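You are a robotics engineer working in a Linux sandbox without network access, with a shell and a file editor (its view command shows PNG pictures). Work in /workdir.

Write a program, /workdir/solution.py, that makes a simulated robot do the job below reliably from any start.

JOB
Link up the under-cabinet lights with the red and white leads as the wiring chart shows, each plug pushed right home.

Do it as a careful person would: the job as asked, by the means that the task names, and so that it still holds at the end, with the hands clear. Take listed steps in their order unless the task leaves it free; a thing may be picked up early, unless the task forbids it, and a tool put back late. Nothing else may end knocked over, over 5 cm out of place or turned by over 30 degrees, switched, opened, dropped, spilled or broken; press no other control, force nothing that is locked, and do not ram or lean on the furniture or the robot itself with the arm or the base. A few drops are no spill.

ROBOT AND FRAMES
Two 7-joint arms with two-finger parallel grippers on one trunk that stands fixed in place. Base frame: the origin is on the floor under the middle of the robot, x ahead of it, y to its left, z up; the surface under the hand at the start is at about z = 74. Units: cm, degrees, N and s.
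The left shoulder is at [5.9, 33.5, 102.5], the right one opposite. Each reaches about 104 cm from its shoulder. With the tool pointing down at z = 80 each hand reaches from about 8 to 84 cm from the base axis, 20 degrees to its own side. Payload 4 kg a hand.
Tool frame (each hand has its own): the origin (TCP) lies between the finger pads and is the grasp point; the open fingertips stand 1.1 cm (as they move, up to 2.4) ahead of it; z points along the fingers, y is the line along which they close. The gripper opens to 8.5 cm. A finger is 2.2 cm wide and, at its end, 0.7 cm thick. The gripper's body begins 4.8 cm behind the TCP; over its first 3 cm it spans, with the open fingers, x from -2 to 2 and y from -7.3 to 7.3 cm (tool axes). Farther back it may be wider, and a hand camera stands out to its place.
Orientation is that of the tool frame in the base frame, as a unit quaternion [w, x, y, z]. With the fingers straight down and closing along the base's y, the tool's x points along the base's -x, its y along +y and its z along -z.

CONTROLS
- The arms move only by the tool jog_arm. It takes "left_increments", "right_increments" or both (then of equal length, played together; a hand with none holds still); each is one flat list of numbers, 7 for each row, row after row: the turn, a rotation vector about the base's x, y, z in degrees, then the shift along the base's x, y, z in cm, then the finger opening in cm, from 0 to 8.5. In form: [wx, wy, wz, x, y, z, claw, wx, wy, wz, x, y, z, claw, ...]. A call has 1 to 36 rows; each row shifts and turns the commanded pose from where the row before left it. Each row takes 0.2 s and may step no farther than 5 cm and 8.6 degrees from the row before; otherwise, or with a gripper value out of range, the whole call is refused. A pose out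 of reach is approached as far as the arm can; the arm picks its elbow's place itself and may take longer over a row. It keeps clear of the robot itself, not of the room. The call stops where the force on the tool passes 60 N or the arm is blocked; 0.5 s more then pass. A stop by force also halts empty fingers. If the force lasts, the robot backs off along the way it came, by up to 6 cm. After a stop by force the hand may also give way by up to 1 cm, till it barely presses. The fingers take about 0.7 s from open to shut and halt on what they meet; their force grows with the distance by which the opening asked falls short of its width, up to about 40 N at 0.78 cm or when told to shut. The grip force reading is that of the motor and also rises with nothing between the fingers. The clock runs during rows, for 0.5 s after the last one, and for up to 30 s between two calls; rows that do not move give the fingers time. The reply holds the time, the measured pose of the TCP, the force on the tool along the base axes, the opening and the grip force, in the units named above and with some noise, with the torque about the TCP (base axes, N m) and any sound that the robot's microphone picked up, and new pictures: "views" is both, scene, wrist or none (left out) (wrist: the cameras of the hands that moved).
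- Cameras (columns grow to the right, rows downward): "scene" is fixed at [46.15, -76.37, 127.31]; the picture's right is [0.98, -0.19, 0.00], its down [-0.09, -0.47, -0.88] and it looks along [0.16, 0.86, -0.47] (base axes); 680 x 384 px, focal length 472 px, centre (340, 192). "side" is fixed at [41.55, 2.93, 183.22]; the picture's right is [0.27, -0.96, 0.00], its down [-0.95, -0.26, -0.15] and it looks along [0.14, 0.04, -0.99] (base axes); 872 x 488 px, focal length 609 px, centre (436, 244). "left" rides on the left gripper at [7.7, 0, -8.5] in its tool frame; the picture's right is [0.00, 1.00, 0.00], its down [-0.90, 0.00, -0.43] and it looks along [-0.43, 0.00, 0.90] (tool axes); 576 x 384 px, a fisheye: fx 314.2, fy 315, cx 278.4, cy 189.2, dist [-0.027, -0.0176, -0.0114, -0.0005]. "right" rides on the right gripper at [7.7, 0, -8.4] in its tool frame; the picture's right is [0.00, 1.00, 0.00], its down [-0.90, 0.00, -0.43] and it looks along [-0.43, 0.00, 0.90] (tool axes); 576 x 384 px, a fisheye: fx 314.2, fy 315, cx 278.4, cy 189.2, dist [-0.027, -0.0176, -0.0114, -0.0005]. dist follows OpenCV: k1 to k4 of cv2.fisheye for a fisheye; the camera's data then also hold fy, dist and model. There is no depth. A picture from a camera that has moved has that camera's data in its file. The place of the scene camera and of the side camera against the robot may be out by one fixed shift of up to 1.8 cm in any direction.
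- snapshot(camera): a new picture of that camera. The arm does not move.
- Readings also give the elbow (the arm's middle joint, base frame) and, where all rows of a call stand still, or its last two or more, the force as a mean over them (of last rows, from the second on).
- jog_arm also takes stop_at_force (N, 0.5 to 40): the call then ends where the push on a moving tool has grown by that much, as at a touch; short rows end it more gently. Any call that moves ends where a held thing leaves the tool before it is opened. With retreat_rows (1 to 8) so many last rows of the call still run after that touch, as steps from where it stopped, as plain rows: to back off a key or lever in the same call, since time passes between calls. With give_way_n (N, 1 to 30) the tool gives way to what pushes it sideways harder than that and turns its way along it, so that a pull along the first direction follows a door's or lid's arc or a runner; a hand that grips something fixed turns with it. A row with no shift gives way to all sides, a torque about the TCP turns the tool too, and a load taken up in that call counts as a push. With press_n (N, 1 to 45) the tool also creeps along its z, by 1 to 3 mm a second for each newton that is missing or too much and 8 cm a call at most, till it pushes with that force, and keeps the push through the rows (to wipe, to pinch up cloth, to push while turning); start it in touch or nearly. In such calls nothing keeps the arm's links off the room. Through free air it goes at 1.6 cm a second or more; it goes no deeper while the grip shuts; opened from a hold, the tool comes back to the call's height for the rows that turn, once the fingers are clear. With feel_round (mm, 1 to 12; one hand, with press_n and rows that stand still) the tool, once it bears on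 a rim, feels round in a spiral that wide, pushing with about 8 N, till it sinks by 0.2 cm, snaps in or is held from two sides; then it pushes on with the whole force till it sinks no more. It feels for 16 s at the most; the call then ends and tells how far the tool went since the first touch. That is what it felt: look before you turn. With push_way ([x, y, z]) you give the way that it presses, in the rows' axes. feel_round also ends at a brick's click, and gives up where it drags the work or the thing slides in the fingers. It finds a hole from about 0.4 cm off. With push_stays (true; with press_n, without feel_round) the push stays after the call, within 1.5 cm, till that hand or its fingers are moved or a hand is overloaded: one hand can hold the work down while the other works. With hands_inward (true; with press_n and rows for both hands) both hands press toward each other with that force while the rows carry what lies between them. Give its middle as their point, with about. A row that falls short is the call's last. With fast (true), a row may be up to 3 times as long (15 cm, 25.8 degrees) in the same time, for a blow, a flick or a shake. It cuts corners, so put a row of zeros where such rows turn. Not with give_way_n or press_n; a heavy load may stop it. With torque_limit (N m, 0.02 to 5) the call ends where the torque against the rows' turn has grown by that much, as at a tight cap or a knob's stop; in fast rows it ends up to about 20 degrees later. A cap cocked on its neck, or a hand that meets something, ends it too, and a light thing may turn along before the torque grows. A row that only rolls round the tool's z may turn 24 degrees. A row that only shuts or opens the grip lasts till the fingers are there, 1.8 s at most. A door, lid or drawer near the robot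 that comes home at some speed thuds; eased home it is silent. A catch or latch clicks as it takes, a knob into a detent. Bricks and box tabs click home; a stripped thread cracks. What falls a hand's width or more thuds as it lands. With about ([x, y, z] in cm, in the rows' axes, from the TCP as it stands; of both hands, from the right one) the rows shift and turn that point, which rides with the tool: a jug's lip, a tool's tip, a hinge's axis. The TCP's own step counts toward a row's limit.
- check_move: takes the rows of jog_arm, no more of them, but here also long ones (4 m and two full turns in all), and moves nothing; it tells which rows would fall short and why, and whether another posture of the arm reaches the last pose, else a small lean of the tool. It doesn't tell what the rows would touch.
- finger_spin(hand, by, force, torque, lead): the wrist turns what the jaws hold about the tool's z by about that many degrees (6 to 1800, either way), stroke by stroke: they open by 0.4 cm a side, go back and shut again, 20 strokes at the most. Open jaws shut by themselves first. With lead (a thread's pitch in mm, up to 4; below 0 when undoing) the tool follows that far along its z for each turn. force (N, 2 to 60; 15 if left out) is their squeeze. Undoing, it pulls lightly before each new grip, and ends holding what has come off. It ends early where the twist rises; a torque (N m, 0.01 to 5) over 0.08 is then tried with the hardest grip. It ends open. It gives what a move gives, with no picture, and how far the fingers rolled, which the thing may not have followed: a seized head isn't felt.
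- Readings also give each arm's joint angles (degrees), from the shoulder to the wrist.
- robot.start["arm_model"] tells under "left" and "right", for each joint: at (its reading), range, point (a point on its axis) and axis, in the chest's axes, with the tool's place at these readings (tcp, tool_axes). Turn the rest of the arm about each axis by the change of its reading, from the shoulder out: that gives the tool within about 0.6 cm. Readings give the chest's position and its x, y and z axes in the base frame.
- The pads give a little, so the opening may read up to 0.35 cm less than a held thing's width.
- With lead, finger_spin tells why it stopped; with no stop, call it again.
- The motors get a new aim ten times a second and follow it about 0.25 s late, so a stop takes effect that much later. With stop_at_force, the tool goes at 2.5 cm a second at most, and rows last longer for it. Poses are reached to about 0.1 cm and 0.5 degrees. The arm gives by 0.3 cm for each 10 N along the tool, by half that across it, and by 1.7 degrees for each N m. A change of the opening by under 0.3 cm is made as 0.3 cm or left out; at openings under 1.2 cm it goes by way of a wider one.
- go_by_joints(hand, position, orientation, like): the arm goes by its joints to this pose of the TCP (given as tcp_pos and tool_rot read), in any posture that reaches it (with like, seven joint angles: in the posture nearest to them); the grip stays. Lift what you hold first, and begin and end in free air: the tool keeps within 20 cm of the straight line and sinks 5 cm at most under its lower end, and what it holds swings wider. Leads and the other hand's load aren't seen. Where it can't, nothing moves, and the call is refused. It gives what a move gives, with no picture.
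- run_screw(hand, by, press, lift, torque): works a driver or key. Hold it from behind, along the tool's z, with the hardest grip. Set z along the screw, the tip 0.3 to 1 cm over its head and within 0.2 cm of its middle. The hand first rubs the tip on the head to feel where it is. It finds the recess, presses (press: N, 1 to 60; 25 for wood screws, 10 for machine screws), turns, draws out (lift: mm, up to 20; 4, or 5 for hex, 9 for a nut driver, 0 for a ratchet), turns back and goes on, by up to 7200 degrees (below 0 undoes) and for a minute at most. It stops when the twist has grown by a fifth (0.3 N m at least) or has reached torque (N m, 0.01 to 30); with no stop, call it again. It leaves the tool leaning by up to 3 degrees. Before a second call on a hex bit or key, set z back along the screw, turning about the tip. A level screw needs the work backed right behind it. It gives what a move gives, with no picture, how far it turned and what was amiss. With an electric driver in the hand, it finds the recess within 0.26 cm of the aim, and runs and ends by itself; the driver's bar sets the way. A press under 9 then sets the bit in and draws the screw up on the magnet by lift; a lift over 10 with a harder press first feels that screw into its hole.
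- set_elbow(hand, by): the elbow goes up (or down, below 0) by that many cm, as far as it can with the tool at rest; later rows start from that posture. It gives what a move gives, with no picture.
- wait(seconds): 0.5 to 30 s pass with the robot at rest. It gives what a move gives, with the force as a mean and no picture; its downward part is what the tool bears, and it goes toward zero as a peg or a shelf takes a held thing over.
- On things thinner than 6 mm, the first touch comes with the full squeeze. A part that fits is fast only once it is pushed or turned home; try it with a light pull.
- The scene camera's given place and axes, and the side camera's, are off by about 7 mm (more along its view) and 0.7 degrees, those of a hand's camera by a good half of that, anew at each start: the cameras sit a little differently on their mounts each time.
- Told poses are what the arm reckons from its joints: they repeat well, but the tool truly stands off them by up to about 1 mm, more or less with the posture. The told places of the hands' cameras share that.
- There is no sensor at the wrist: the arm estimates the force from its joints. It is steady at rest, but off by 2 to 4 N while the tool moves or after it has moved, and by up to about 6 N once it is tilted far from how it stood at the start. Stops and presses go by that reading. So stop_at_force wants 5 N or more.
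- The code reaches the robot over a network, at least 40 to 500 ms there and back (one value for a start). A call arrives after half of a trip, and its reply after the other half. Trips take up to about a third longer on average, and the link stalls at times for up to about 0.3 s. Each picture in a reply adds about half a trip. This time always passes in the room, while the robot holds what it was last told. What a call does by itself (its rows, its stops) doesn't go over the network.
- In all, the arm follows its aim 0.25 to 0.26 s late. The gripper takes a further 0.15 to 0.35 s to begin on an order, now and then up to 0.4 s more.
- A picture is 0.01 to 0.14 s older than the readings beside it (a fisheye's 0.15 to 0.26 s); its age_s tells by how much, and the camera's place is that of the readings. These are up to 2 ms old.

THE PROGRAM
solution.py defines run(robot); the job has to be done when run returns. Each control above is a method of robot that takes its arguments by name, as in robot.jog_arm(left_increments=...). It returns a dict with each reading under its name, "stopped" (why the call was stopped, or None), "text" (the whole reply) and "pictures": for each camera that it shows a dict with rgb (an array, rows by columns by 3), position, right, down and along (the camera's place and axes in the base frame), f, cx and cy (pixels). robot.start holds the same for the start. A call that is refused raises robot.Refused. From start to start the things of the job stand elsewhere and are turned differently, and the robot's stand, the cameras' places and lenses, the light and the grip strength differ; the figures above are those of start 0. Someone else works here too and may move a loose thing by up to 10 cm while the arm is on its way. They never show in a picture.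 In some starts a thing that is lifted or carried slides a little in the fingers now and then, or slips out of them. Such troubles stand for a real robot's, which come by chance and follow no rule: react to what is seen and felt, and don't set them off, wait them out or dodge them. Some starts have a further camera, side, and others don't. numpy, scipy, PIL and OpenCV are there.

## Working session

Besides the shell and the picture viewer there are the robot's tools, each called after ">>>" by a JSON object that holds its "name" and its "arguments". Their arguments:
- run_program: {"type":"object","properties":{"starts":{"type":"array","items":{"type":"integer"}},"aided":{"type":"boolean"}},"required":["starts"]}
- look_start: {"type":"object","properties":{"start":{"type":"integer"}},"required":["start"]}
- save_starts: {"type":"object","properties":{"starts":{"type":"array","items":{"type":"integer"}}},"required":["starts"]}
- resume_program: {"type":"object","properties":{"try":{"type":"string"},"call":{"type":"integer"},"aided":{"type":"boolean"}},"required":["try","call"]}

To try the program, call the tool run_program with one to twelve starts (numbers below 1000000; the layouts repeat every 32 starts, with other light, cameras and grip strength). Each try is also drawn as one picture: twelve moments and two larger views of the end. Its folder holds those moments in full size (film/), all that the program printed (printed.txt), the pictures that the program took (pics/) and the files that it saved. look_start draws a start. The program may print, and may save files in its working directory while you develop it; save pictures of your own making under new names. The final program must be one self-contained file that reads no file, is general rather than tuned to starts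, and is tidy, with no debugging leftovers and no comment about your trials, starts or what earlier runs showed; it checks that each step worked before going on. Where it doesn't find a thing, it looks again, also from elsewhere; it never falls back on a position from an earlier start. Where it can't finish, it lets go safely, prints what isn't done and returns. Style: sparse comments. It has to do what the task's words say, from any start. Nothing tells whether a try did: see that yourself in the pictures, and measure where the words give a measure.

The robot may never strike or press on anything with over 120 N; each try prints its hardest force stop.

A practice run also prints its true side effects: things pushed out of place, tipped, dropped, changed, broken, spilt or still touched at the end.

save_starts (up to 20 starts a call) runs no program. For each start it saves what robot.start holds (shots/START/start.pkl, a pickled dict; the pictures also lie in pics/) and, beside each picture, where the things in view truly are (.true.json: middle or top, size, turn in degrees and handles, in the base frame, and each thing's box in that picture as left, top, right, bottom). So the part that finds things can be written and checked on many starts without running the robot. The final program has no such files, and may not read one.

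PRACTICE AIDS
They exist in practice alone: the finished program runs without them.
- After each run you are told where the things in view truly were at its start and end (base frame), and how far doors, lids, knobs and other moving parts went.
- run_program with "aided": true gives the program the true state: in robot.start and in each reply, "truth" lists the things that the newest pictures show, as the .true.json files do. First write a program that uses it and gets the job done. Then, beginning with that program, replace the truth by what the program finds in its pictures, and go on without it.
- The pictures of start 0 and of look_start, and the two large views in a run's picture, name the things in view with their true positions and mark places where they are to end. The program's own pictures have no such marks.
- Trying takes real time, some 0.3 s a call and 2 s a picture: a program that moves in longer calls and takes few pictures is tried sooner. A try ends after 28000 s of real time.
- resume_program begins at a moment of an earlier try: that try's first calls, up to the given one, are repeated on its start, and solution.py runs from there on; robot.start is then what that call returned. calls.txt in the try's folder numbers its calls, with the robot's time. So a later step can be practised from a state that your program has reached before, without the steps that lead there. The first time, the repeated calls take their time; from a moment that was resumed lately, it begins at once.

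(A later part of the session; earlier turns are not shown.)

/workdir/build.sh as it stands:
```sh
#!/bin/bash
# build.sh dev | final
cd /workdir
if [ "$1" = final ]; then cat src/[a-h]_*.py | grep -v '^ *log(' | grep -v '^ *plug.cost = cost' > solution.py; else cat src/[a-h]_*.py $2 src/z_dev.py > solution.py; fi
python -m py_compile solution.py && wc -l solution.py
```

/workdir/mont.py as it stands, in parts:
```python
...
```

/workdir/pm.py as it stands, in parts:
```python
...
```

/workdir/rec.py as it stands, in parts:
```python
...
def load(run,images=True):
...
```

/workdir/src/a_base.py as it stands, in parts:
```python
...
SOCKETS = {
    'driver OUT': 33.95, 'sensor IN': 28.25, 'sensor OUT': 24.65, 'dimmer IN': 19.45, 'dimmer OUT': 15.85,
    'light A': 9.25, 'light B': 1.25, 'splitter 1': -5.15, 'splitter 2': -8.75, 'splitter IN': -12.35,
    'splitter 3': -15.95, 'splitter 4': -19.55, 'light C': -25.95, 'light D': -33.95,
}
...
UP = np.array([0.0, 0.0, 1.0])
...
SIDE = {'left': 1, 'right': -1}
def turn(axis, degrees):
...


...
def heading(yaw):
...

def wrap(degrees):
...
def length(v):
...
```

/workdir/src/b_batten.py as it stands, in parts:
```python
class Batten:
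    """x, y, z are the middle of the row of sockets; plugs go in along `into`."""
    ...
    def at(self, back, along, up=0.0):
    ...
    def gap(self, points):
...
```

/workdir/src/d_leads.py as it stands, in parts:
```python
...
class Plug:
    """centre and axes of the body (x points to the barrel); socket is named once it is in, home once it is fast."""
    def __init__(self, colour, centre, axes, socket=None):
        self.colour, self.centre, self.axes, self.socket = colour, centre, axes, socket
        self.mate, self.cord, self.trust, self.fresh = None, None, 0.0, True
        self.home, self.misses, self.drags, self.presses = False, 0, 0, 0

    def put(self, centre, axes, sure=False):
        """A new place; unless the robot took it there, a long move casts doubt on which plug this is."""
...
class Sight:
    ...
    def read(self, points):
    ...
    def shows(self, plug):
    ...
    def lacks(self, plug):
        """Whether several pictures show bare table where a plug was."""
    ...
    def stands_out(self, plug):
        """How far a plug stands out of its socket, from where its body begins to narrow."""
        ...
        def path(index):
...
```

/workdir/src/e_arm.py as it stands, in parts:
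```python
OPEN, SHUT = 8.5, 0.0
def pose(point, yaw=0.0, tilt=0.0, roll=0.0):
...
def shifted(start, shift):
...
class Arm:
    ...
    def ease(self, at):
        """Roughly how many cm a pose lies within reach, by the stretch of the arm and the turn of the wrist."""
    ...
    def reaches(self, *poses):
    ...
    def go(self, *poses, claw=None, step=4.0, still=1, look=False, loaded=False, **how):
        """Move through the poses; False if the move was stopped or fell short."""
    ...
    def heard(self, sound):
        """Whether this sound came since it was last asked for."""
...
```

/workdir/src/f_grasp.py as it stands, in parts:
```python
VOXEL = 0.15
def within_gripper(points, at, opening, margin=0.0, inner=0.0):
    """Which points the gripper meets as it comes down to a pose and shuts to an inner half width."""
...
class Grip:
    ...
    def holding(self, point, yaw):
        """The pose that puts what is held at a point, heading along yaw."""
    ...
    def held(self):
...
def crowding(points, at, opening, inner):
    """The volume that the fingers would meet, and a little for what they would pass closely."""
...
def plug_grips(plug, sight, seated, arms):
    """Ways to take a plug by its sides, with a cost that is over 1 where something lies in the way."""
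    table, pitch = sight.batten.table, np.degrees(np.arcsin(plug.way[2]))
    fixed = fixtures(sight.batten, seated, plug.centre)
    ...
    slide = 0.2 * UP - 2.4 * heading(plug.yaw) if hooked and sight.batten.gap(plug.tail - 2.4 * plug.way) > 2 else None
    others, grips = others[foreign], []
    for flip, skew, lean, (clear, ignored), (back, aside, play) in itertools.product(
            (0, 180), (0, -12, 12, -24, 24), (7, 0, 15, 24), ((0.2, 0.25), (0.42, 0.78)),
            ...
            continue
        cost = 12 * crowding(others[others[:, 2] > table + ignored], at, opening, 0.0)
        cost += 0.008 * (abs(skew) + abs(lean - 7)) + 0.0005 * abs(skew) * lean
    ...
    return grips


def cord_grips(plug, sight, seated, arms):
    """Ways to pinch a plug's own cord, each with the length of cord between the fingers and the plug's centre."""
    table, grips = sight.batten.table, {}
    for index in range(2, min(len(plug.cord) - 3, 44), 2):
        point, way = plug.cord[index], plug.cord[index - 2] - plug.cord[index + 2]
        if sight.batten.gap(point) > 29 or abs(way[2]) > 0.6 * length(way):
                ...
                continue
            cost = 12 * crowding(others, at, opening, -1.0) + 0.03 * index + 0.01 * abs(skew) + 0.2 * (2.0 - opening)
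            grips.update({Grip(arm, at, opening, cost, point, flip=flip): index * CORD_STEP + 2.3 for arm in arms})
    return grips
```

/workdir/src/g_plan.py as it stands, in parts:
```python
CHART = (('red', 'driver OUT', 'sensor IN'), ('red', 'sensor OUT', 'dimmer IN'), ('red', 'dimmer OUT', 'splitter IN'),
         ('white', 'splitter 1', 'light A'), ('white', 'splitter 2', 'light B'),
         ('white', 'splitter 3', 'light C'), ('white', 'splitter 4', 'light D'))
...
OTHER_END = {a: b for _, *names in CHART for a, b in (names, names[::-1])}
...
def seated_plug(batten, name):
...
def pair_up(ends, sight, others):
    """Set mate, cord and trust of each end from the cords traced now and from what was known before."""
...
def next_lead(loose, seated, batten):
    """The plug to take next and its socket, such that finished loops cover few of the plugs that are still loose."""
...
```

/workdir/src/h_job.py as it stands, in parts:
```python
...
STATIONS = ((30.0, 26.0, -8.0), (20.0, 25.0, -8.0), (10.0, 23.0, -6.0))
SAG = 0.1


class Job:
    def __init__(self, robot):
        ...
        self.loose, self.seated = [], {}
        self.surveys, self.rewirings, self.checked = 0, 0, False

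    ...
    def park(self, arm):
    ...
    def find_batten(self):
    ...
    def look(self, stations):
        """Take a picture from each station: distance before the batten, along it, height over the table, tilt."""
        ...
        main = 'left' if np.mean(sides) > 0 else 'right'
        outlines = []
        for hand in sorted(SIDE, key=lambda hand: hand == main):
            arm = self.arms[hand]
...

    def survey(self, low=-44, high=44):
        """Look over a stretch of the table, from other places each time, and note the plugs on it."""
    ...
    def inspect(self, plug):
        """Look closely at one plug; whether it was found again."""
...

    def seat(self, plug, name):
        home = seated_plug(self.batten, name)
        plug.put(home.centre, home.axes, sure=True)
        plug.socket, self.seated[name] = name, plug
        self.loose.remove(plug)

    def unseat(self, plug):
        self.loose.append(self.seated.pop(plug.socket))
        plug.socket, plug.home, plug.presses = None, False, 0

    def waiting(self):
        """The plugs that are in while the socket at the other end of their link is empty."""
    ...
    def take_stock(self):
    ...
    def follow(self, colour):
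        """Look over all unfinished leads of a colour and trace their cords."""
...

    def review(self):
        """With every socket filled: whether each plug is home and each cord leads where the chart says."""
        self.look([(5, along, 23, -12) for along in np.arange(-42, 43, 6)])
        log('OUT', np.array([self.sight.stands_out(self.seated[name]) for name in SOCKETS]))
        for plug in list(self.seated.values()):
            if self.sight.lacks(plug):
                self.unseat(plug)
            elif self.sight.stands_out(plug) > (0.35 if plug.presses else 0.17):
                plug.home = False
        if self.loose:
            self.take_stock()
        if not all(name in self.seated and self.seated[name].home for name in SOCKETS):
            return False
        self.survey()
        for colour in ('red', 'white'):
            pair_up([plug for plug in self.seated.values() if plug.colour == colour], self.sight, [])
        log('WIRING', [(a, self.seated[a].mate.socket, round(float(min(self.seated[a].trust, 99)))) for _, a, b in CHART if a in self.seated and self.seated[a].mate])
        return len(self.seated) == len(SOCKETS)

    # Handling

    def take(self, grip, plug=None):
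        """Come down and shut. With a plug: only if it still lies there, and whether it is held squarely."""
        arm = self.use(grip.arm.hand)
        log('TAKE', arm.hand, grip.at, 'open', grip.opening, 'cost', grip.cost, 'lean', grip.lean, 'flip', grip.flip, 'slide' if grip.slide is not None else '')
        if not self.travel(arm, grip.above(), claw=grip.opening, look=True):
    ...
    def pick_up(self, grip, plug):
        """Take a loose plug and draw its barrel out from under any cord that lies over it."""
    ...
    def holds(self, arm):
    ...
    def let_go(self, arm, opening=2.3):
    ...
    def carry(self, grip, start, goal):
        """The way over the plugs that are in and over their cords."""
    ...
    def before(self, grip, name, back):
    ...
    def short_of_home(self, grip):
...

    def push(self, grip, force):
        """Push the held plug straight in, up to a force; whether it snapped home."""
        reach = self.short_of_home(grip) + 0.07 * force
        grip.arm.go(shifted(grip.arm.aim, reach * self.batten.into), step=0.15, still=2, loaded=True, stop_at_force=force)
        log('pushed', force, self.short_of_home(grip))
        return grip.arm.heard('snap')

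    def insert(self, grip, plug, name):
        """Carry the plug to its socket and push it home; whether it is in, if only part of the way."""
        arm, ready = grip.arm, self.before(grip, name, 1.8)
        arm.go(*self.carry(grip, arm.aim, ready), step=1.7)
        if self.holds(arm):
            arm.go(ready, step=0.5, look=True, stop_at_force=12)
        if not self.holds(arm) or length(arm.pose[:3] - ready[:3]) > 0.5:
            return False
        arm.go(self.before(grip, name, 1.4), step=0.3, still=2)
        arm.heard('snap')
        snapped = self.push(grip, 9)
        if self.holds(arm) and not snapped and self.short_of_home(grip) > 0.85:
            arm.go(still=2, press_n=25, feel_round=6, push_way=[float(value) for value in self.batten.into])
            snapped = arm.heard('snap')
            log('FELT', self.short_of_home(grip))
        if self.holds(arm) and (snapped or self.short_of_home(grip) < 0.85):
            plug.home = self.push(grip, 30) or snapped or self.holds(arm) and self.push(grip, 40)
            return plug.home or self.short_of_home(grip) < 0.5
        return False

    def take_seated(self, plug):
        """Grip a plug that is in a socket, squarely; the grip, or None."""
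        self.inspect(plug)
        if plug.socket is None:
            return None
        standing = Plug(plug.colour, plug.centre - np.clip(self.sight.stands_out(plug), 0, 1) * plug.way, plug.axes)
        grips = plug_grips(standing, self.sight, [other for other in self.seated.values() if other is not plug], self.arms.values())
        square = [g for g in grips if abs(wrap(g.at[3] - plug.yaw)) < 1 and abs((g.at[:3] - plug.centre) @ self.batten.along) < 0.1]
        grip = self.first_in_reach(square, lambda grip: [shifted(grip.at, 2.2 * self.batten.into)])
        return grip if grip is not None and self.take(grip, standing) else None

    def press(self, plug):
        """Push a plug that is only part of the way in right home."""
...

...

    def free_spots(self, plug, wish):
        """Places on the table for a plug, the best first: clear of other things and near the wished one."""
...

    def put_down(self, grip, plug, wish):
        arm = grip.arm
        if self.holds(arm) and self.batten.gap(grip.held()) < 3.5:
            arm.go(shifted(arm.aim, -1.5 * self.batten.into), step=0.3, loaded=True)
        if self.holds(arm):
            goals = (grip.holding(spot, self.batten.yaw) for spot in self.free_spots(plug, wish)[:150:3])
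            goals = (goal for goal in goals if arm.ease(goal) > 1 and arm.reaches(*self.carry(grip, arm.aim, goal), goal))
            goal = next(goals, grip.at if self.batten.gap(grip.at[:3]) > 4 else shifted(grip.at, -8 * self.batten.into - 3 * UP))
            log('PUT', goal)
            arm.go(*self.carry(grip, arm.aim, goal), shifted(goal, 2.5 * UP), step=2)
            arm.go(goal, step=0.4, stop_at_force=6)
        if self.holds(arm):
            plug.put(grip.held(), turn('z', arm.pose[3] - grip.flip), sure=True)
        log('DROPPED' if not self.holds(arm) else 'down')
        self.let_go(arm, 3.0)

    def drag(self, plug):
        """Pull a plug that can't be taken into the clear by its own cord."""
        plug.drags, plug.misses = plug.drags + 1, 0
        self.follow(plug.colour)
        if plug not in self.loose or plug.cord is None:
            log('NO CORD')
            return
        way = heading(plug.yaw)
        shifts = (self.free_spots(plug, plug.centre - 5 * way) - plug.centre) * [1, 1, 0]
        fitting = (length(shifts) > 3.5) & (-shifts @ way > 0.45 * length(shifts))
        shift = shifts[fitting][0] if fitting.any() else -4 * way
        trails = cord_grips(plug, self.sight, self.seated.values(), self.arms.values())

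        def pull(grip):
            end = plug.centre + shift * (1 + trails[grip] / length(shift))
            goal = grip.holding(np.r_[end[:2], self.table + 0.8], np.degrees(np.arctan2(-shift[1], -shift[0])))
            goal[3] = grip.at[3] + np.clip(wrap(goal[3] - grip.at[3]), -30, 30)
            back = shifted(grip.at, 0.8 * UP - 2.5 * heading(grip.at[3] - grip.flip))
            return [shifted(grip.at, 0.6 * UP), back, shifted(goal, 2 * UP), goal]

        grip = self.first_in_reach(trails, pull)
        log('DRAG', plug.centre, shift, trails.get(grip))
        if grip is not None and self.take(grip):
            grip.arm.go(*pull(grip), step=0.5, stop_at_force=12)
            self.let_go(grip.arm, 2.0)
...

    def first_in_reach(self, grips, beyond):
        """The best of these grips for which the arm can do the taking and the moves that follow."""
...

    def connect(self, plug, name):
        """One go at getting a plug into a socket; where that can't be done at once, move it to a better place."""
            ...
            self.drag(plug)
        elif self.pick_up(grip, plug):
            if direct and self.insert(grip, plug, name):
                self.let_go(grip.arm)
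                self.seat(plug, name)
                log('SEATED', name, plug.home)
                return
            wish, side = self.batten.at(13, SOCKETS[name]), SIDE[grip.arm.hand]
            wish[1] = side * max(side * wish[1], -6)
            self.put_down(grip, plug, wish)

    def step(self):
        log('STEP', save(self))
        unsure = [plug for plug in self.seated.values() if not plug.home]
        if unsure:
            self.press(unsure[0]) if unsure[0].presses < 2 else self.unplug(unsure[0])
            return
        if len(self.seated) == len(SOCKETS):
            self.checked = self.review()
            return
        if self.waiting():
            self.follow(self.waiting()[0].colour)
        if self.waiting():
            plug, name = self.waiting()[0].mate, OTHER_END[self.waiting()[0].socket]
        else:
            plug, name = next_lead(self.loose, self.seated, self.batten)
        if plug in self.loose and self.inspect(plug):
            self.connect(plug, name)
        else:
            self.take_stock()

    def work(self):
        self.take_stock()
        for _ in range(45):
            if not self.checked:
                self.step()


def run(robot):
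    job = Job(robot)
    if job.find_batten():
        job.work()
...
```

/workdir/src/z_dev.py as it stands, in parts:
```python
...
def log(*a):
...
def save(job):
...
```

View /workdir/v/a.png

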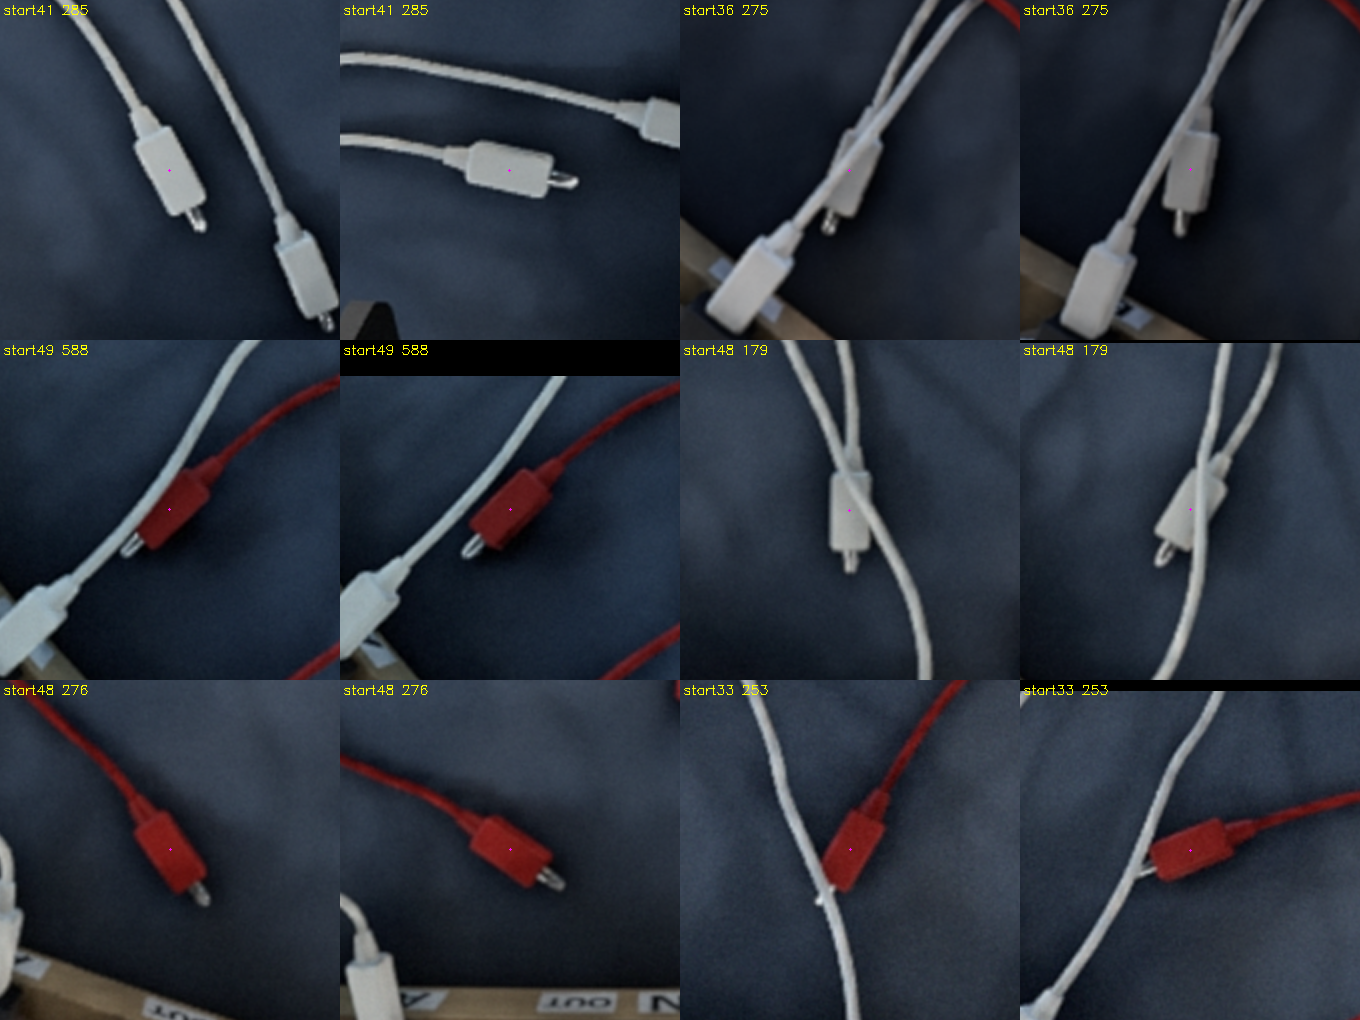

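```bash
cd /workdir && cat > /tmp/ed.py <<'E'
import re
def sub(path, old, new, count=1):
    s=open(path).read()
    assert s.count(old)>=1, (path, old[:60])
    assert count!=1 or s.count(old)==1, (path, old[:60], s.count(old))
    open(path,'w').write(s.replace(old,new))
def between(path, start, end, new):
    s=open(path).read();i=s.index(start);j=s.index(end,i+1) if end else len(s)
    open(path,'w').write(s[:i]+new+s[j:])
E
cat > /tmp/e1.py <<'E'
import sys;sys.path.insert(0,'/tmp')
from ed import *
H='src/h_job.py';F='src/f_grasp.py';D='src/d_leads.py'
sub(F,"""    others, grips = others[foreign], []
""","""    covered = VOXEL ** 3 * ((np.abs(ahead) < 1.5) & (np.abs(beside) < 0.9) & (over > 2.4)).sum() > 0.25
    others, grips = others[foreign], []
""")
sub(F,"cost = 12 * crowding(others[others[:, 2] > table + ignored], at, opening, 0.0)","cost = 12 * crowding(others[others[:, 2] > table + ignored], at, opening, 0.0) + 1.3 * covered")
sub(F,"def cord_grips(plug, sight, seated, arms):","def cord_grips(plug, sight, cords, seated, arms):")
sub(F,"""    table, grips = sight.batten.table, {}
    for index in range(2""","""    table, grips = sight.batten.table, {}
    cords = np.concatenate([np.empty((0, 3)), *cords])
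    for index in range(2""")
sub(F,"""            cost = 12 * crowding(others, at, opening, -1.0) + 0.03 * index + 0.01 * abs(skew) + 0.2 * (2.0 - opening)
""","""            cost = 12 * crowding(others, at, opening, -1.0) + 0.5 * within_gripper(cords, at, opening, 0.1, -1.0).sum()
            cost += 0.03 * index + 0.01 * abs(skew) + 0.2 * (2.0 - opening)
""")
sub(D,"self.home, self.misses, self.drags, self.presses = False, 0, 0, 0","self.home, self.stray, self.misses, self.drags, self.presses = False, False, 0, 0, 0")
sub(H,"self.surveys, self.rewirings, self.checked = 0, 0, False","self.surveys, self.checked = 0, False")
sub(H,"        outlines = []\n        for hand in sorted","        self.sight, outlines = None, []\n        for hand in sorted")
sub(H,"""    def seat(self, plug, name):
        home = seated_plug(self.batten, name)
        plug.put(home.centre, home.axes, sure=True)
        plug.socket, self.seated[name] = name, plug
""","""    def seat(self, plug, name):
        home = seated_plug(self.batten, name)
        plug.put(home.centre, home.axes, sure=True)
        plug.socket, plug.home, self.seated[name] = name, True, plug
""")
sub(H,"plug.socket, plug.home, plug.presses = None, False, 0","plug.socket, plug.home, plug.stray, plug.presses = None, False, False, 0")
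between(H,"    def review(self):","    # Handling",'''    def review(self):
        """With every socket filled: whether each plug is home and each cord leads where the chart says."""
        self.look([(5, along, 23, -12) for along in np.arange(-42, 43, 6)])
        log('OUT', np.array([self.sight.stands_out(self.seated[name]) for name in SOCKETS]))
        for plug in list(self.seated.values()):
            plug.home = self.sight.stands_out(plug) < (0.17 if plug.presses < 2 else 0.4)
            if self.sight.lacks(plug):
                self.unseat(plug)
        if self.loose:
            self.take_stock()
        if not self.complete():
            return False
        self.survey()
        for colour in ('red', 'white'):
            pair_up([plug for plug in self.seated.values() if plug.colour == colour], self.sight, [])
        log('WIRING', [(a, self.seated[a].mate.socket, round(float(min(self.seated[a].trust, 99)))) for _, a, b in CHART if a in self.seated and self.seated[a].mate])
        for _, first, second in CHART if self.complete() else ():
            plug = self.seated[second]
            plug.stray = plug.mate.socket != first and plug.trust > 8
        return self.complete()

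    def complete(self):
        return len(self.seated) == len(SOCKETS) and all(plug.home and not plug.stray for plug in self.seated.values())

''')
between(H,"    def push(self, grip, force):","    def take_seated",'''    def push(self, grip, force):
        """Push the held plug straight in, up to a force, and ease off; whether it snapped home."""
        arm, into = grip.arm, self.batten.into
        if not self.holds(arm):
            return False
        arm.heard('snap')
        reach = self.short_of_home(grip) + 0.09 * force
        arm.go(shifted(arm.aim, reach * into), step=0.15, still=2, loaded=True, stop_at_force=force)
        if not arm.reply['stopped']:
            arm.go(shifted(arm.aim, ((arm.pose - arm.aim)[:3] @ into - 0.1) * into), step=0.5, still=2, loaded=True)
        log('pushed', force, self.short_of_home(grip))
        return arm.heard('snap')

    def feel(self, grip):
        """Feel round for the hole, then set the plug straight again; whether it snapped home."""
        arm = grip.arm
        arm.go(still=2, press_n=11, feel_round=7, push_way=[float(value) for value in self.batten.into])
        log('FELT', self.short_of_home(grip))
        barrel = grip.held() + 2 * heading(arm.pose[3])
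        arm.go(grip.holding(barrel - 2.05 * self.batten.into, self.batten.yaw), step=0.2, loaded=True)
        return arm.heard('snap')

    def plug_in(self, grip, name):
        """From just before a socket, push the held plug right home; whether it snapped in."""
        grip.arm.go(self.before(grip, name, 1.4), step=0.3, still=2)
        snapped = self.push(grip, 18)
        if not snapped and self.holds(grip.arm) and self.short_of_home(grip) > 0.7:
            snapped = self.feel(grip)
        return self.push(grip, 30) or snapped or self.push(grip, 40)

    def insert(self, grip, name):
        """Carry the held plug to a socket, unless it snags or slips on the way, and plug it in."""
        arm, ready = grip.arm, self.before(grip, name, 1.8)
        arrived = arm.go(*self.carry(grip, arm.aim, ready), ready, step=0.5, stop_at_force=12)
        log('SNAG' if not arrived else 'carried')
        return arrived and self.holds(arm) and self.plug_in(grip, name)

''')
between(H,"    def press(self, plug):","    def free_spots",'''    def redo(self, plug):
        """Push a plug that stands out right home; if it won't go or doesn't belong there, lay it on the table."""
        log('REDO', plug.socket, plug.stray)
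        plug.presses += 1
        grip = self.take_seated(plug)
        if grip is None:
            plug.home, plug.stray = True, plug.stray and plug.presses < 3
            return
        plug.home = not plug.stray and self.push(grip, 30)
        if not plug.home:
            grip.arm.go(shifted(grip.arm.aim, -3 * self.batten.into), step=0.2, loaded=True)
            plug.home = not self.holds(grip.arm) or not plug.stray and self.plug_in(grip, plug.socket)
        if plug.home:
            self.let_go(grip.arm)
        else:
            self.unseat(plug)
            self.put_down(grip, plug, plug.centre - 12 * plug.way)

''')
between(H,"    def put_down(self","    def first_in_reach",'''    def put_down(self, grip, plug, wish):
        arm = grip.arm
        if self.holds(arm) and self.batten.gap(grip.held()) < 3.5:
            arm.go(shifted(arm.aim, -2 * self.batten.into), step=0.3, loaded=True)
        if self.holds(arm):
            goals = (grip.holding(spot, self.batten.yaw) for spot in self.free_spots(plug, wish)[:150:3])
            goals = (goal for goal in goals if arm.ease(goal) > 1 and arm.reaches(*self.carry(grip, arm.aim, goal), goal))
            goal = next(goals, grip.at if self.batten.gap(grip.at[:3]) > 4 else shifted(grip.at, -8 * self.batten.into - 3 * UP))
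            log('PUT', goal)
            arm.go(*self.carry(grip, arm.aim, goal), shifted(goal, 2.5 * UP), step=0.5, stop_at_force=20)
            arm.go(shifted(arm.aim, (goal[2] - arm.aim[2]) * UP), step=0.4, stop_at_force=6)
        if self.holds(arm):
            plug.put(grip.held(), turn('z', arm.pose[3] - grip.flip), sure=True)
        log('DROPPED' if not self.holds(arm) else 'down')
        self.let_go(arm, 3.0)

    def drag(self, plug):
        """Move a plug that can't be taken into the clear by its own cord: along the table, or next time lifted."""
        plug.drags, plug.misses = plug.drags + 1, 0
        self.follow(plug.colour)
        if plug not in self.loose or plug.cord is None:
            log('NO CORD')
            return
        way = heading(plug.yaw)
        shifts = (self.free_spots(plug, plug.centre - 5 * way) - plug.centre) * [1, 1, 0]
        fitting = (length(shifts) > 3.5) & (-shifts @ way > 0.45 * length(shifts))
        shift = shifts[fitting][0] if fitting.any() else -4 * way
        cords = [other.cord for other in self.loose if other.cord is not None and plug not in (other, other.mate)]
        trails = cord_grips(plug, self.sight, cords, self.seated.values(), self.arms.values())

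        def pull(grip):
            end = plug.centre + shift * (1 + trails[grip] / length(shift))
            goal = grip.holding(np.r_[end[:2], self.table + 0.8], np.degrees(np.arctan2(-shift[1], -shift[0])))
            goal[3] = grip.at[3] + np.clip(wrap(goal[3] - grip.at[3]), -30, 30)
            lift = 0.8 if plug.drags % 2 else min(trails[grip] + 1, 9)
            back = shifted(grip.at, lift * UP - 2.5 * heading(grip.at[3] - grip.flip))
            return [shifted(grip.at, 0.6 * UP), back, shifted(goal, max(lift, 2) * UP - 0.4 * lift * shift / length(shift)), goal]

        grip = self.first_in_reach(trails, pull)
        log('DRAG', plug.centre, shift, trails.get(grip))
        if grip is not None and self.take(grip):
            grip.arm.go(*pull(grip), step=0.5, stop_at_force=12)
            self.let_go(grip.arm, 2.0)
            plug.put(plug.centre + shift, plug.axes, sure=True)

''')
between(H,"        elif self.pick_up(grip, plug):",None,'''        elif self.pick_up(grip, plug):
            if direct and self.insert(grip, name):
                self.let_go(grip.arm)
                self.seat(plug, name)
                log('SEATED', name, plug.home)
                return
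            wish, side = self.batten.at(13, SOCKETS[name]), SIDE[grip.arm.hand]
            wish[1] = side * max(side * wish[1], -6)
            self.put_down(grip, plug, plug.centre - 3 * plug.way if direct else wish)

    def step(self):
        log('STEP', save(self))
        amiss = [plug for plug in self.seated.values() if plug.stray or not plug.home]
        if amiss:
            self.redo(amiss[0])
            return
        if self.complete():
            self.checked = self.review()
            return
        if self.waiting():
            self.follow(self.waiting()[0].colour)
        if self.waiting():
            plug, name = self.waiting()[0].mate, OTHER_END[self.waiting()[0].socket]
        else:
            plug, name = next_lead(self.loose, self.seated, self.batten)
        if plug in self.loose and self.inspect(plug):
            self.connect(plug, name)
        else:
            self.take_stock()

    def work(self):
        self.take_stock()
        for _ in range(MOST_STEPS):
            if not self.checked:
                self.step()

    def withdraw(self):
        for arm in self.arms.values():
            if arm.claw == SHUT:
                self.let_go(arm)
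            self.park(arm)


def run(robot):
    job = Job(robot)
    try:
        if job.find_batten():
            job.work()
    except robot.Refused as refusal:
        print('A move was refused:', refusal)
    job.withdraw()
    amiss = [name for name in SOCKETS if name not in job.seated or job.seated[name].stray or not job.seated[name].home]
    if job.checked:
        print('All seven leads are plugged in as the chart shows.')
    else:
        print('Not done: ' + ('the right plug is not home in ' + ', '.join(amiss) if amiss else 'the last check of the plugs'))
''')
sub(H,"SAG = 0.1\n","SAG = 0.1\nMOST_STEPS = 60\n")
E
python /tmp/e1.py && ./build.sh dev; cat rec.py; head -c 1500 runs/011_start49/calls.txt
```

```text
1306 solution.py
import pickle,glob,cv2,os,json,numpy as np
def rundir(r): 
    if os.path.isdir(r): return r
    g=sorted(glob.glob(f'runs/{r}')) or sorted(glob.glob(f'runs/{r}*')); return g[0]
def load(run,images=True):
    "dict call number -> (name,args,reply); pictures get 'file' (and rgb)"
    run=rundir(run);R={};f=open(run+'/rec.pkl','rb')
    files={}
    for p in sorted(glob.glob(run+'/pics/*.png'),key=lambda p:int(os.path.basename(p).split('_')[0])):
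        files.setdefault(os.path.basename(p)[:-4].split('_')[1],[]).append(p)
    while 1:
        try:n,name,k,r=pickle.load(f)
        except EOFError:break
        if isinstance(r,dict):
            for c,p in r['pictures'].items():
                while files.get(c):
                    fn=files[c].pop(0)
                    if np.allclose(json.load(open(fn[:-4]+'.json'))['position'],p['position'],atol=0.011):
                        p['file']=fn
                        if images:p['rgb']=cv2.imread(fn)[...,::-1].copy()
                        break
        R[n]=(name,k,r)
    return R
1 2.4 s jog_arm
2 4.6 s jog_arm
3 8.2 s jog_arm
4 10.8 s jog_arm
5 13.2 s jog_arm
6 16.2 s jog_arm
7 18.8 s jog_arm
8 21.4 s jog_arm
9 23.8 s jog_arm
10 26.4 s jog_arm
11 29.0 s jog_arm
12 32.0 s jog_arm
13 34.4 s jog_arm
14 37.4 s jog_arm
15 40.0 s jog_arm
16 42.7 s jog_arm
17 45.1 s jog_arm
18 47.7 s jog_arm
19 50.3 s jog_arm
20 52.9 s jog_arm
21 55.1 s jog_arm
22 57.2 s jog_arm
23 59.7 s jog_arm
24 61.8 s jog_arm
25 63.9 s jog_arm
26 66.5 s jog_arm
27 68.6 s jog_arm
28 71.6 s jog_arm
29 73.9 s jog_arm
30 77.4 s jog_arm
31 80.9 s jog_arm
32 82.9 s jog_arm
33 85.0 s jog_arm
34 87.5 s jog_arm
35 90.1 s jog_arm
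36 92.5 s jog_arm
37 96.1 s jog_arm
38 98.5 s jog_arm
39 101.0 s jog_arm
40 104.1 s jog_arm
41 106.4 s jog_arm
42 109.5 s jog_arm
43 112.6 s jog_arm
44 146.1 s jog_arm
45 149.2 s jog_arm
46 151.5 s jog_arm
47 153.9 s jog_arm
48 157.1 s jog_arm
49 161.1 s jog_arm
50 162.3 s check_move
51 165.4 s jog_arm
52 166.5 s jog_arm
53 169.7 s jog_arm
54 172.2 s jog_arm
55 174.7 s jog_arm
56 177.8 s jog_arm
57 179.5 s jog_arm
58 181.3 s jog_arm
59 185.2 s jog_arm
60 188.0 s jog_arm
61 190.3 s jog_arm
62 191.7 s jog_arm
63 193.5 s jog_arm
64 196.7 s jog_arm
65 199.8 s jog_arm
66 203.1 s jog_arm
67 205.5 s jog_arm
68 207.7 s jog_arm
69 210.4 s jog_arm
70 212.7 s jog_arm
71 215.0 s jog_arm
72 217.8 s jog_arm
73 220.1 s jog_arm
74 222.3 s jog_arm
75 225.1 s jog_arm
76 227.8 s jog_arm
77 230.0 s jog_arm
78 236.2 s jog_arm
79 239.4 s jog_arm
80 242.0 s jog_arm
81 244.1 s jog_arm
82 246.1
```

```bash
cd /workdir && sed -i 's/ready, step=0.5, stop_at_force=12)/ready, step=1.5, stop_at_force=12)/; s/shifted(goal, 2.5 \* UP), step=0.5, stop_at_force=20)/shifted(goal, 2.5 * UP), step=1.5, stop_at_force=20)/' src/h_job.py && cat > resume.py <<'E'


import pickle as _p2, glob as _g2
def _entries(path):
    f = open(path, 'rb')
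    while True:
        try: yield _p2.load(f)
        except EOFError: return
def restore(robot):
    for d in sorted(_g2.glob('/workdir/runs/*/jobs.pkl')):
        d = d[:-9]
        if '/runs/0' not in d: continue
        try: R = {e[0]: e[3] for e in _entries(d + '/rec.pkl')}
        except Exception: continue
        for n, rows, arms, bb, surveys in _entries(d + '/jobs.pkl'):
            r = R.get(n)
            if isinstance(r, dict) and abs(r.get('time', -9) - robot.start['time']) < 3 and all(np.allclose(r[h + '_tcp_pos'], robot.start[h + '_tcp_pos'], atol=0.3) for h in SIDE):
                robot.start = {**R[0], **robot.start}
                job = Job(robot); job.batten = Batten(*bb); job.table = job.batten.table; job.surveys = surveys
                plugs = [Plug(p['colour'], p['centre'], p['axes']) for p in rows]
                for p, row in zip(plugs, rows): p.__dict__.update(row); p.mate = None if row['mate'] is None else plugs[row['mate']]
                job.loose = [p for p in plugs if not p.socket]; job.seated = {p.socket: p for p in plugs if p.socket}
                for h, a in arms.items(): job.arms[h].__dict__.update({k: a[k] for k in ('mount', 'claw', 'parked', 'aim')})
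                return job, d.split('/')[-1], n
_fresh = run
def run(robot):
    if robot.start['time'] < 1: return _fresh(robot)
    job, name, n = restore(robot); log('RESUMED', name, n)
    steps = tweak(job, name, n)
    for _ in range(steps):
        if not job.checked: job.step()
    job.withdraw(); print('checked', job.checked)
E
cat > tweak.py <<'E'


def tweak(job, name, n):
    global CHART, OTHER_END
    if name == '011_start40' and n < 100:
        errors = iter([(0, 0.35), (0.3, -0.3), (-0.2, 0.5), (0, -0.55), (0.45, 0), (0, 0.9), (0, 0), (0, 0)])
        insert, before = Job.insert, Job.before
        def bad(self, grip, name):
            e = next(errors); log('ERROR', e)
            grip.offset = grip.offset + np.array([0, -e[0], e[1]])
            return insert(self, grip, name)
        Job.insert = bad
        return 7
    if name == '011_start40':
        CHART = CHART[:3] + (('white', 'splitter 1', 'light B'), ('white', 'splitter 2', 'light A')) + CHART[5:]
        OTHER_END = {a: b for _, *names in CHART for a, b in (names, names[::-1])}
        job.seated['dimmer IN'].home = False
        return 12
    return 20
E
cat tweak.py resume.py > /tmp/extra.py && ./build.sh dev /tmp/extra.py && grep STEP runs/011_start40/log.txt | tr '\n' ' '
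```

```text
1357 solution.py
[42 132] STEP  [61 208] STEP  [94 307] STEP  [113 362] STEP  [148 467] STEP  [166 514] STEP  [193 589] STEP  [211 636] STEP  [237 706] STEP  [258 765] STEP  [291 866] STEP  [310 918] STEP  [336 990] STEP  [354 1036] STEP  [380 1105] STEP  
```

>>> {"name": "resume_program", "arguments": {"try": "011_start40", "call": 42}}

```text
start 40: the program ran to its end; ended at 766 s after 204 calls; force stops 0; side effects: none; picture: runs/012_start40/film.png
truly, at the start (base frame, cm): link lead middle [46.4, 33.6, 74.3]; barrel plug middle [56.0, 39.4, 74.6], turned -71.0 degrees; barrel plug middle [57.5, 34.9, 74.7], turned -73.0 degrees; link lead middle [52.7, 30.0, 74.2]; barrel plug middle [63.7, 27.6, 74.6], turned -114.0 degrees; barrel plug middle [61.7, 23.3, 74.6], turned -115.0 degrees; link lead middle [52.2, 12.4, 74.4]; barrel plug middle [61.8, 18.6, 74.6], turned -68.0 degrees; barrel plug middle [63.1, 13.9, 74.7], turned -69.0 degrees; link lead middle [57.6, 8.0, 74.2]; barrel plug middle [68.1, 4.1, 74.6], turned -121.0 degrees; barrel plug middle [65.5, 0.2, 74.6], turned -123.0 degrees; link lead middle [48.0, -5.6, 74.2]; barrel plug middle [59.1, -4.4, 74.6], turned -96.0 degrees; barrel plug middle [58.6, -9.2, 74.6], turned -96.0 degrees; link lead middle [49.6, -19.1, 74.2]
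truly, at the end (base frame, cm): link lead middle [46.4, 33.6, 74.3]; barrel plug middle [56.0, 39.4, 74.6], turned -71.0 degrees; barrel plug middle [57.5, 34.9, 74.7], turned -73.0 degrees; link lead middle [52.7, 30.0, 74.2]; barrel plug middle [63.7, 27.6, 74.6], turned -114.0 degrees; barrel plug middle [61.7, 23.3, 74.6], turned -115.0 degrees; link lead middle [63.6, 2.3, 76.9]; barrel plug middle [71.4, 16.4, 78.1], turned -89.0 degrees; barrel plug middle [71.4, -11.7, 78.1], turned -92.0 degrees; link lead middle [61.1, -1.7, 75.7]; barrel plug middle [71.3, 1.8, 78.0], turned -90.0 degrees; barrel plug middle [71.4, -8.2, 78.1], turned -91.0 degrees; link lead middle [61.2, 1.3, 76.0]; barrel plug middle [71.3, 9.8, 78.1], turned -89.0 degrees; barrel plug middle [71.4, -4.6, 78.1], turned -90.0 degrees; link lead middle [49.6, -19.1, 74.2]
checked False
```

```bash
cd /workdir && grep 'ERROR\|pushed\|FELT\|SEATED\|PUT\|SNAG\|press_n\|RESUMED\|DRAG' runs/012_start40/log.txt | cut -c1-330 | sed "s/{'press_n.*}//"
```

```text
[0 0] RESUMED 011_start40 42
[11 162] ERROR (0, 0.35)
[14 180] pushed 18 -0.2
[15 183] pushed 30 -0.19
[18 188] SEATED light A True
[43 262] ERROR (0.3, -0.3)
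[46 276] pushed 18 0.96
[47 286] right go [69.99, -4.2, 80.07, 0.21, 6.42, -0.36] off [0.53, -0.43, 0.25, -0.22, 0.23, 0.13] F [-1.1, 0.6, -0.2] w 1.27  ['the right tool went since the first touch: [0.52, -0.36, 0.25]', 'stopped in row 2 (right hand): it sank 
[47 286] FELT 0.43
[49 291] pushed 30 -0.0
[52 296] SEATED splitter 1 True
[63 325] ERROR (-0.2, 0.5)
[66 347] pushed 18 0.74
[67 354] left go [69.34, -12.4, 80.77, -0.54, 22.6, 0.22] off [0.53, 0.56, -0.22, 0.72, -2.9, 0.79] F [-1.1, -1.2, 0.0] w 1.27  ['the left tool went since the first touch: [0.49, 0.63, -0.15]', 'stopped in row 2 (left hand): it sank and
[67 354] FELT 0.35
[69 360] pushed 30 -0.21
[72 364] SEATED splitter IN True
[99 442] ERROR (0, -0.55)
[102 454] pushed 18 1.24
[103 466] left go [69.72, 16.15, 79.88, 0.24, 6.42, 0.1] off [0.46, 0.19, 0.48, 0.6, -1.37, 0.55] F [-1.8, -2.3, 0.6] w 1.27  ['the left tool went since the first touch: [0.48, 0.17, 0.55]', 'stopped in row 2 (left hand): it sank and be
[103 466] FELT 0.82
[105 471] pushed 30 0.29
[108 476] SEATED dimmer OUT True
[121 512] ERROR (0.45, 0)
[124 526] pushed 18 0.97
[125 536] right go [69.96, -7.75, 80.29, -0.12, 6.42, -0.11] off [0.51, -0.47, 0.07, -0.14, -0.58, -0.45] F [-1.4, -1.4, 0.2] w 1.33  ['the right tool went since the first touch: [0.53, -0.47, 0.06]', 'stopped in row 2 (right hand): it 
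[125 536] FELT 0.49
[127 541] pushed 30 0.03
[130 546] SEATED splitter 2 True
[155 621] ERROR (0, 0.9)
[158 630] pushed 18 0.86
[159 636] left go [69.97, 1.69, 81.25, -0.22, 6.07, 0.13] off [0.97, -0.1, 0.35, 0.36, -1.03, 0.33] F [-0.6, -1.8, 1.5] w 1.27  ['the left tool went since the first touch: [1.03, -0.1, 0.44]', 'stopped in row 2 (left hand): it sank and 
[159 636] FELT -0.05
[161 640] pushed 30 -0.06
[163 648] pushed 40 -0.05
[165 651] PUT [65.08, 4.98, 77.66, 0.05, 7.0, 0.0]
[194 732] ERROR (0, 0)
[197 743] pushed 18 0.63
[198 747] pushed 30 0.47
[200 756] pushed 40 -0.43
[203 762] SEATED light B True
```

```bash
cd /workdir && sed -n '/^\[163 /,$p' runs/012_start40/log.txt | grep -v ' trace\|8\.[45][0-9]*  $' | cut -c1-230; python pm.py 012_start40 3 0.8 186-191
```

```text
[163 648] left go [71.08, 1.56, 81.6, -0.07, 5.16, 0.92] off [-0.14, -0.05, 0.0, -0.01, -0.11, -0.11] F [-6.6, 0.5, 4.6] w 1.33  
[163 648] pushed 40 -0.05
[164 651] left go [69.08, 1.56, 81.6, -0.07, 5.16, 0.92] off [0.09, 0.02, -0.01, -0.0, 0.11, -0.11] F [-1.1, 0.3, 0.1] w 1.33  
[165 651] PUT [65.08, 4.98, 77.66, 0.05, 7.0, 0.0]
[166 656] left go [65.08, 4.98, 80.16, 0.05, 7.0, 0.0] off [0.01, -0.05, -0.1, -0.29, 0.22, -0.1] F [-1.3, -0.2, 0.9] w 1.27 {'stop_at_force': 20} 
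[167 658] left go [65.08, 4.98, 77.66, 0.05, 7.0, 0.0] off [0.01, 0.02, -0.1, -0.28, 0.22, 0.01] F [-1.0, -1.0, 1.1] w 1.27 {'stop_at_force': 6} 
[167 658] down
[168 660] left go [65.08, 4.98, 77.66, 0.05, 7.0, 0.0] off [0.01, 0.01, -0.09, -0.28, 0.22, 0.01] F [-1.0, -0.9, 1.2] w 2.99  
[169 662] left go [64.83, 4.98, 79.65, 0.05, 7.0, 0.0] off [0.04, -0.01, -0.06, -0.29, 0.22, -0.1] F [0.2, 1.2, 0.2] w 2.99  
[170 663] left go [64.2, 4.99, 84.61, 0.05, 7.0, 0.0] off [0.05, 0.02, -0.06, -0.29, 0.22, -0.1] F [-0.5, 0.5, 0.1] w 2.99  
[170 663] STEP 
[183 698] SIGHT 12 
[183 698] found [('w', 68.0, 6.12, 0.65, 3.83, 0.05), ('w', 60.89, -18.81, 0.65, -12.14, 0.03), ('w', 60.05, -23.56, 0.65, -8.69, 0.04), ('w', 65.42, -27.87, 0.65, -11.17, 0.04), ('w', 64.55, -32.61, 0.65, -11.77, 0.02)] gone 1 lo
[183 698] pairs [(60.9, -18.8, 1, 99), (60.1, -23.6, 0, 99), (64.5, -32.6, 3, 99), (65.4, -27.9, 2, 99), (68.0, 6.1, 5, 99), (71.5, -8.3, 4, 99)]
[189 720] SIGHT 5 
[189 720] found [('w', 67.9, 6.15, 0.65, 2.56, 0.11)] gone 0 loose 9 
[189 720] CONNECT light B [67.9, 6.15, 74.68] 2.56 0.0 best 0.08
[190 720] TAKE left [66.98, 5.85, 76.85, 2.56, 15.0, 0.0] open 2.4 cost 0.08 lean 15 flip 0 
[191 725] left go [65.17, 5.77, 83.62, 2.56, 15.0, 0.0] off [-0.02, -0.01, -0.08, -0.15, 0.06, -0.09] F [-1.7, -0.4, 1.6] w 2.44  
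[192 726] left go [65.56, 5.79, 82.17, 2.56, 15.0, 0.0] off [0.07, -0.02, 0.04, -0.15, 0.06, -0.09] F [-1.9, -0.5, 1.9] w 2.44  
[193 730] left go [66.98, 5.85, 76.85, 2.56, 15.0, 0.0] off [-0.01, 0.07, 0.01, -0.15, 0.06, -0.09] F [-1.3, 0.2, 1.0] w 2.44 {'stop_at_force': 10} 
[194 732] left go [66.98, 5.85, 76.85, 2.56, 15.0, 0.0] off [-0.02, 0.08, 0.03, -0.15, 0.06, -0.09] F [-1.3, -0.1, 1.0] w 1.33  
[194 732] ERROR (0, 0)
[195 739] left go [68.76, 1.73, 80.4, 0.05, 15.0, 0.0] off [0.06, 0.08, 0.05, 0.29, -0.07, -0.04] F [-1.4, 0.1, 1.6] w 1.27 {'stop_at_force': 12} 
[195 739] carried
[196 740] left go [69.16, 1.73, 80.4, 0.05, 15.0, 0.0] off [0.06, 0.04, -0.01, 0.16, -0.07, -0.14] F [-0.9, -0.5, 1.6] w 1.27  
[197 743] left go [72.19, 1.77, 80.39, 0.21, 14.93, -0.14] off [-2.23, 0.03, 0.04, 0.14, -0.57, 0.21] F [-4.3, 0.2, 0.7] w 1.27 {'stop_at_force': 18} ['stopped in row 12 (left hand): the force on the tool changed by as much as was
[197 743] pushed 18 0.63
[198 747] left go [73.29, 1.8, 80.43, 0.36, 14.36, 0.07] off [-3.12, -0.05, 0.04, -0.04, -1.26, 0.7] F [-5.9, 1.2, 1.2] w 1.33 {'stop_at_force': 30} ['stopped in row 13 (left hand): the force on the tool changed by as much as was 
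[198 747] pushed 30 0.47
[199 754] left go [74.24, 1.75, 80.47, 0.32, 13.1, 0.77] off [-2.98, -0.01, -0.26, -0.48, -4.39, 1.65] F [-39.8, 0.0, 9.6] w 1.27 {'stop_at_force': 40} ['heard: snap']
[200 756] left go [71.16, 1.75, 80.47, 0.32, 13.1, 0.77] off [-0.06, 0.03, -0.4, -0.11, -0.81, 0.13] F [-6.8, 0.8, -0.7] w 1.27  
[200 756] pushed 40 -0.43
[201 759] left go [71.16, 1.75, 80.47, 0.32, 13.1, 0.77] off [-0.06, 0.04, -0.4, -0.11, -0.81, 0.13] F [-2.3, -0.7, 1.1] w 2.29  
[202 760] left go [70.73, 1.72, 82.42, 0.32, 13.1, 0.77] off [0.17, -0.03, -0.09, -0.14, -0.0, -0.21] F [-1.8, -2.0, 0.5] w 2.29  
[203 762] left go [69.6, 1.67, 87.29, 0.32, 13.1, 0.77] off [0.21, -0.06, -0.08, -0.14, -0.0, -0.21] F [0.3, 1.2, 1.5] w 2.29  
[203 762] SEATED light B True
[204 766] left go [50.0, 45.0, 95.03, 0.0, 0.0, 0.0] off [-0.02, 0.08, -0.0, -0.11, -0.0, 0.0] F [0.3, -1.2, 0.9] w 2.29  
```

View /workdir/v/a.png

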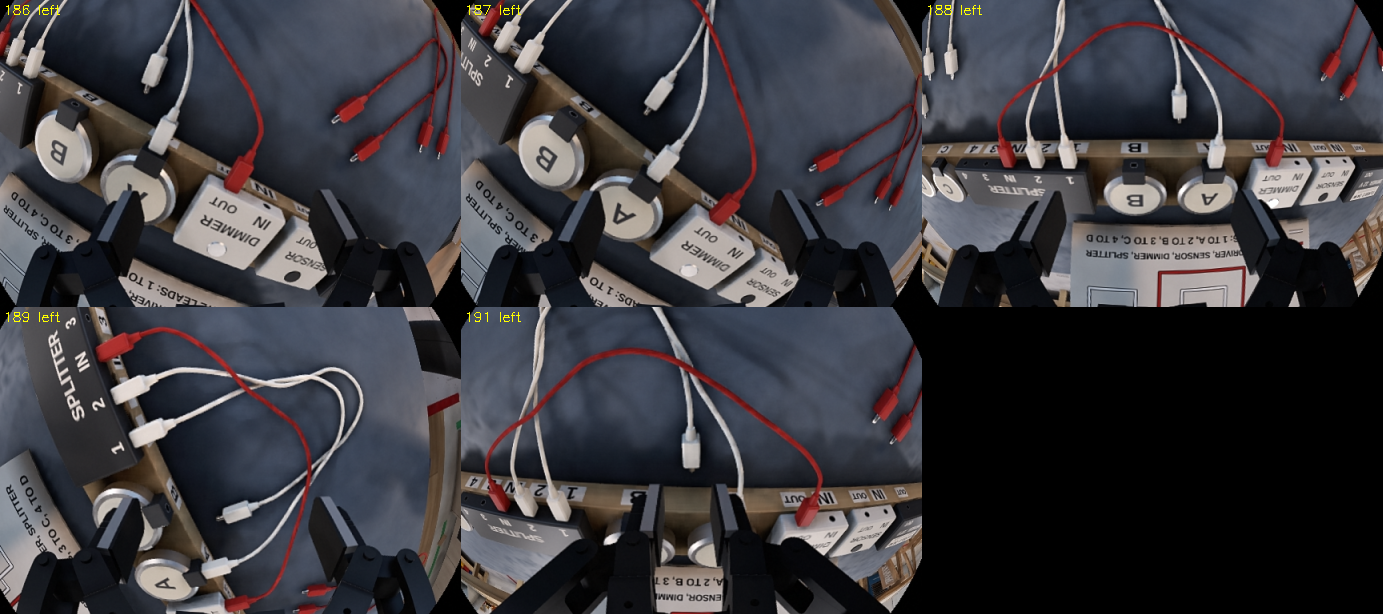

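>>> {"name": "resume_program", "arguments": {"try": "011_start40", "call": 380}}

```text
start 40: the program ran to its end; ended at 2038 s after 340 calls; force stops 0; side effects: none; picture: runs/013_start40/film.png
truly, at the start (base frame, cm): link lead middle [46.4, 33.6, 74.3]; barrel plug middle [56.0, 39.4, 74.6], turned -71.0 degrees; barrel plug middle [57.5, 34.9, 74.7], turned -73.0 degrees; link lead middle [52.7, 30.0, 74.2]; barrel plug middle [63.7, 27.6, 74.6], turned -114.0 degrees; barrel plug middle [61.7, 23.3, 74.6], turned -115.0 degrees; link lead middle [52.2, 12.4, 74.4]; barrel plug middle [61.8, 18.6, 74.6], turned -68.0 degrees; barrel plug middle [63.1, 13.9, 74.7], turned -69.0 degrees; link lead middle [57.6, 8.0, 74.2]; barrel plug middle [68.1, 4.1, 74.6], turned -121.0 degrees; barrel plug middle [65.5, 0.2, 74.6], turned -123.0 degrees; link lead middle [48.0, -5.6, 74.2]; barrel plug middle [59.1, -4.4, 74.6], turned -96.0 degrees; barrel plug middle [58.6, -9.2, 74.6], turned -96.0 degrees; link lead middle [49.6, -19.1, 74.2]
truly, at the end (base frame, cm): link lead middle [60.6, 31.4, 76.1]; barrel plug middle [71.4, 34.5, 78.1], turned -90.0 degrees; barrel plug middle [71.3, 28.8, 78.1], turned -90.0 degrees; link lead middle [60.6, 22.9, 76.1]; barrel plug middle [71.4, 25.2, 78.1], turned -90.0 degrees; barrel plug middle [71.4, 20.0, 78.1], turned -90.0 degrees; link lead middle [63.6, 2.5, 76.5]; barrel plug middle [71.4, 16.4, 78.1], turned -88.0 degrees; barrel plug middle [71.4, -11.7, 78.1], turned -93.0 degrees; link lead middle [64.9, 1.4, 75.5]; barrel plug middle [71.4, 9.8, 78.1], turned -90.0 degrees; barrel plug middle [71.4, -8.2, 78.1], turned -90.0 degrees; link lead middle [62.3, -1.7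, 75.9]; barrel plug middle [71.4, 1.8, 78.1], turned -90.0 degrees; barrel plug middle [71.4, -4.6, 78.1], turned -90.0 degrees; link lead middle [60.8, -20.3, 76.0]
checked False
```

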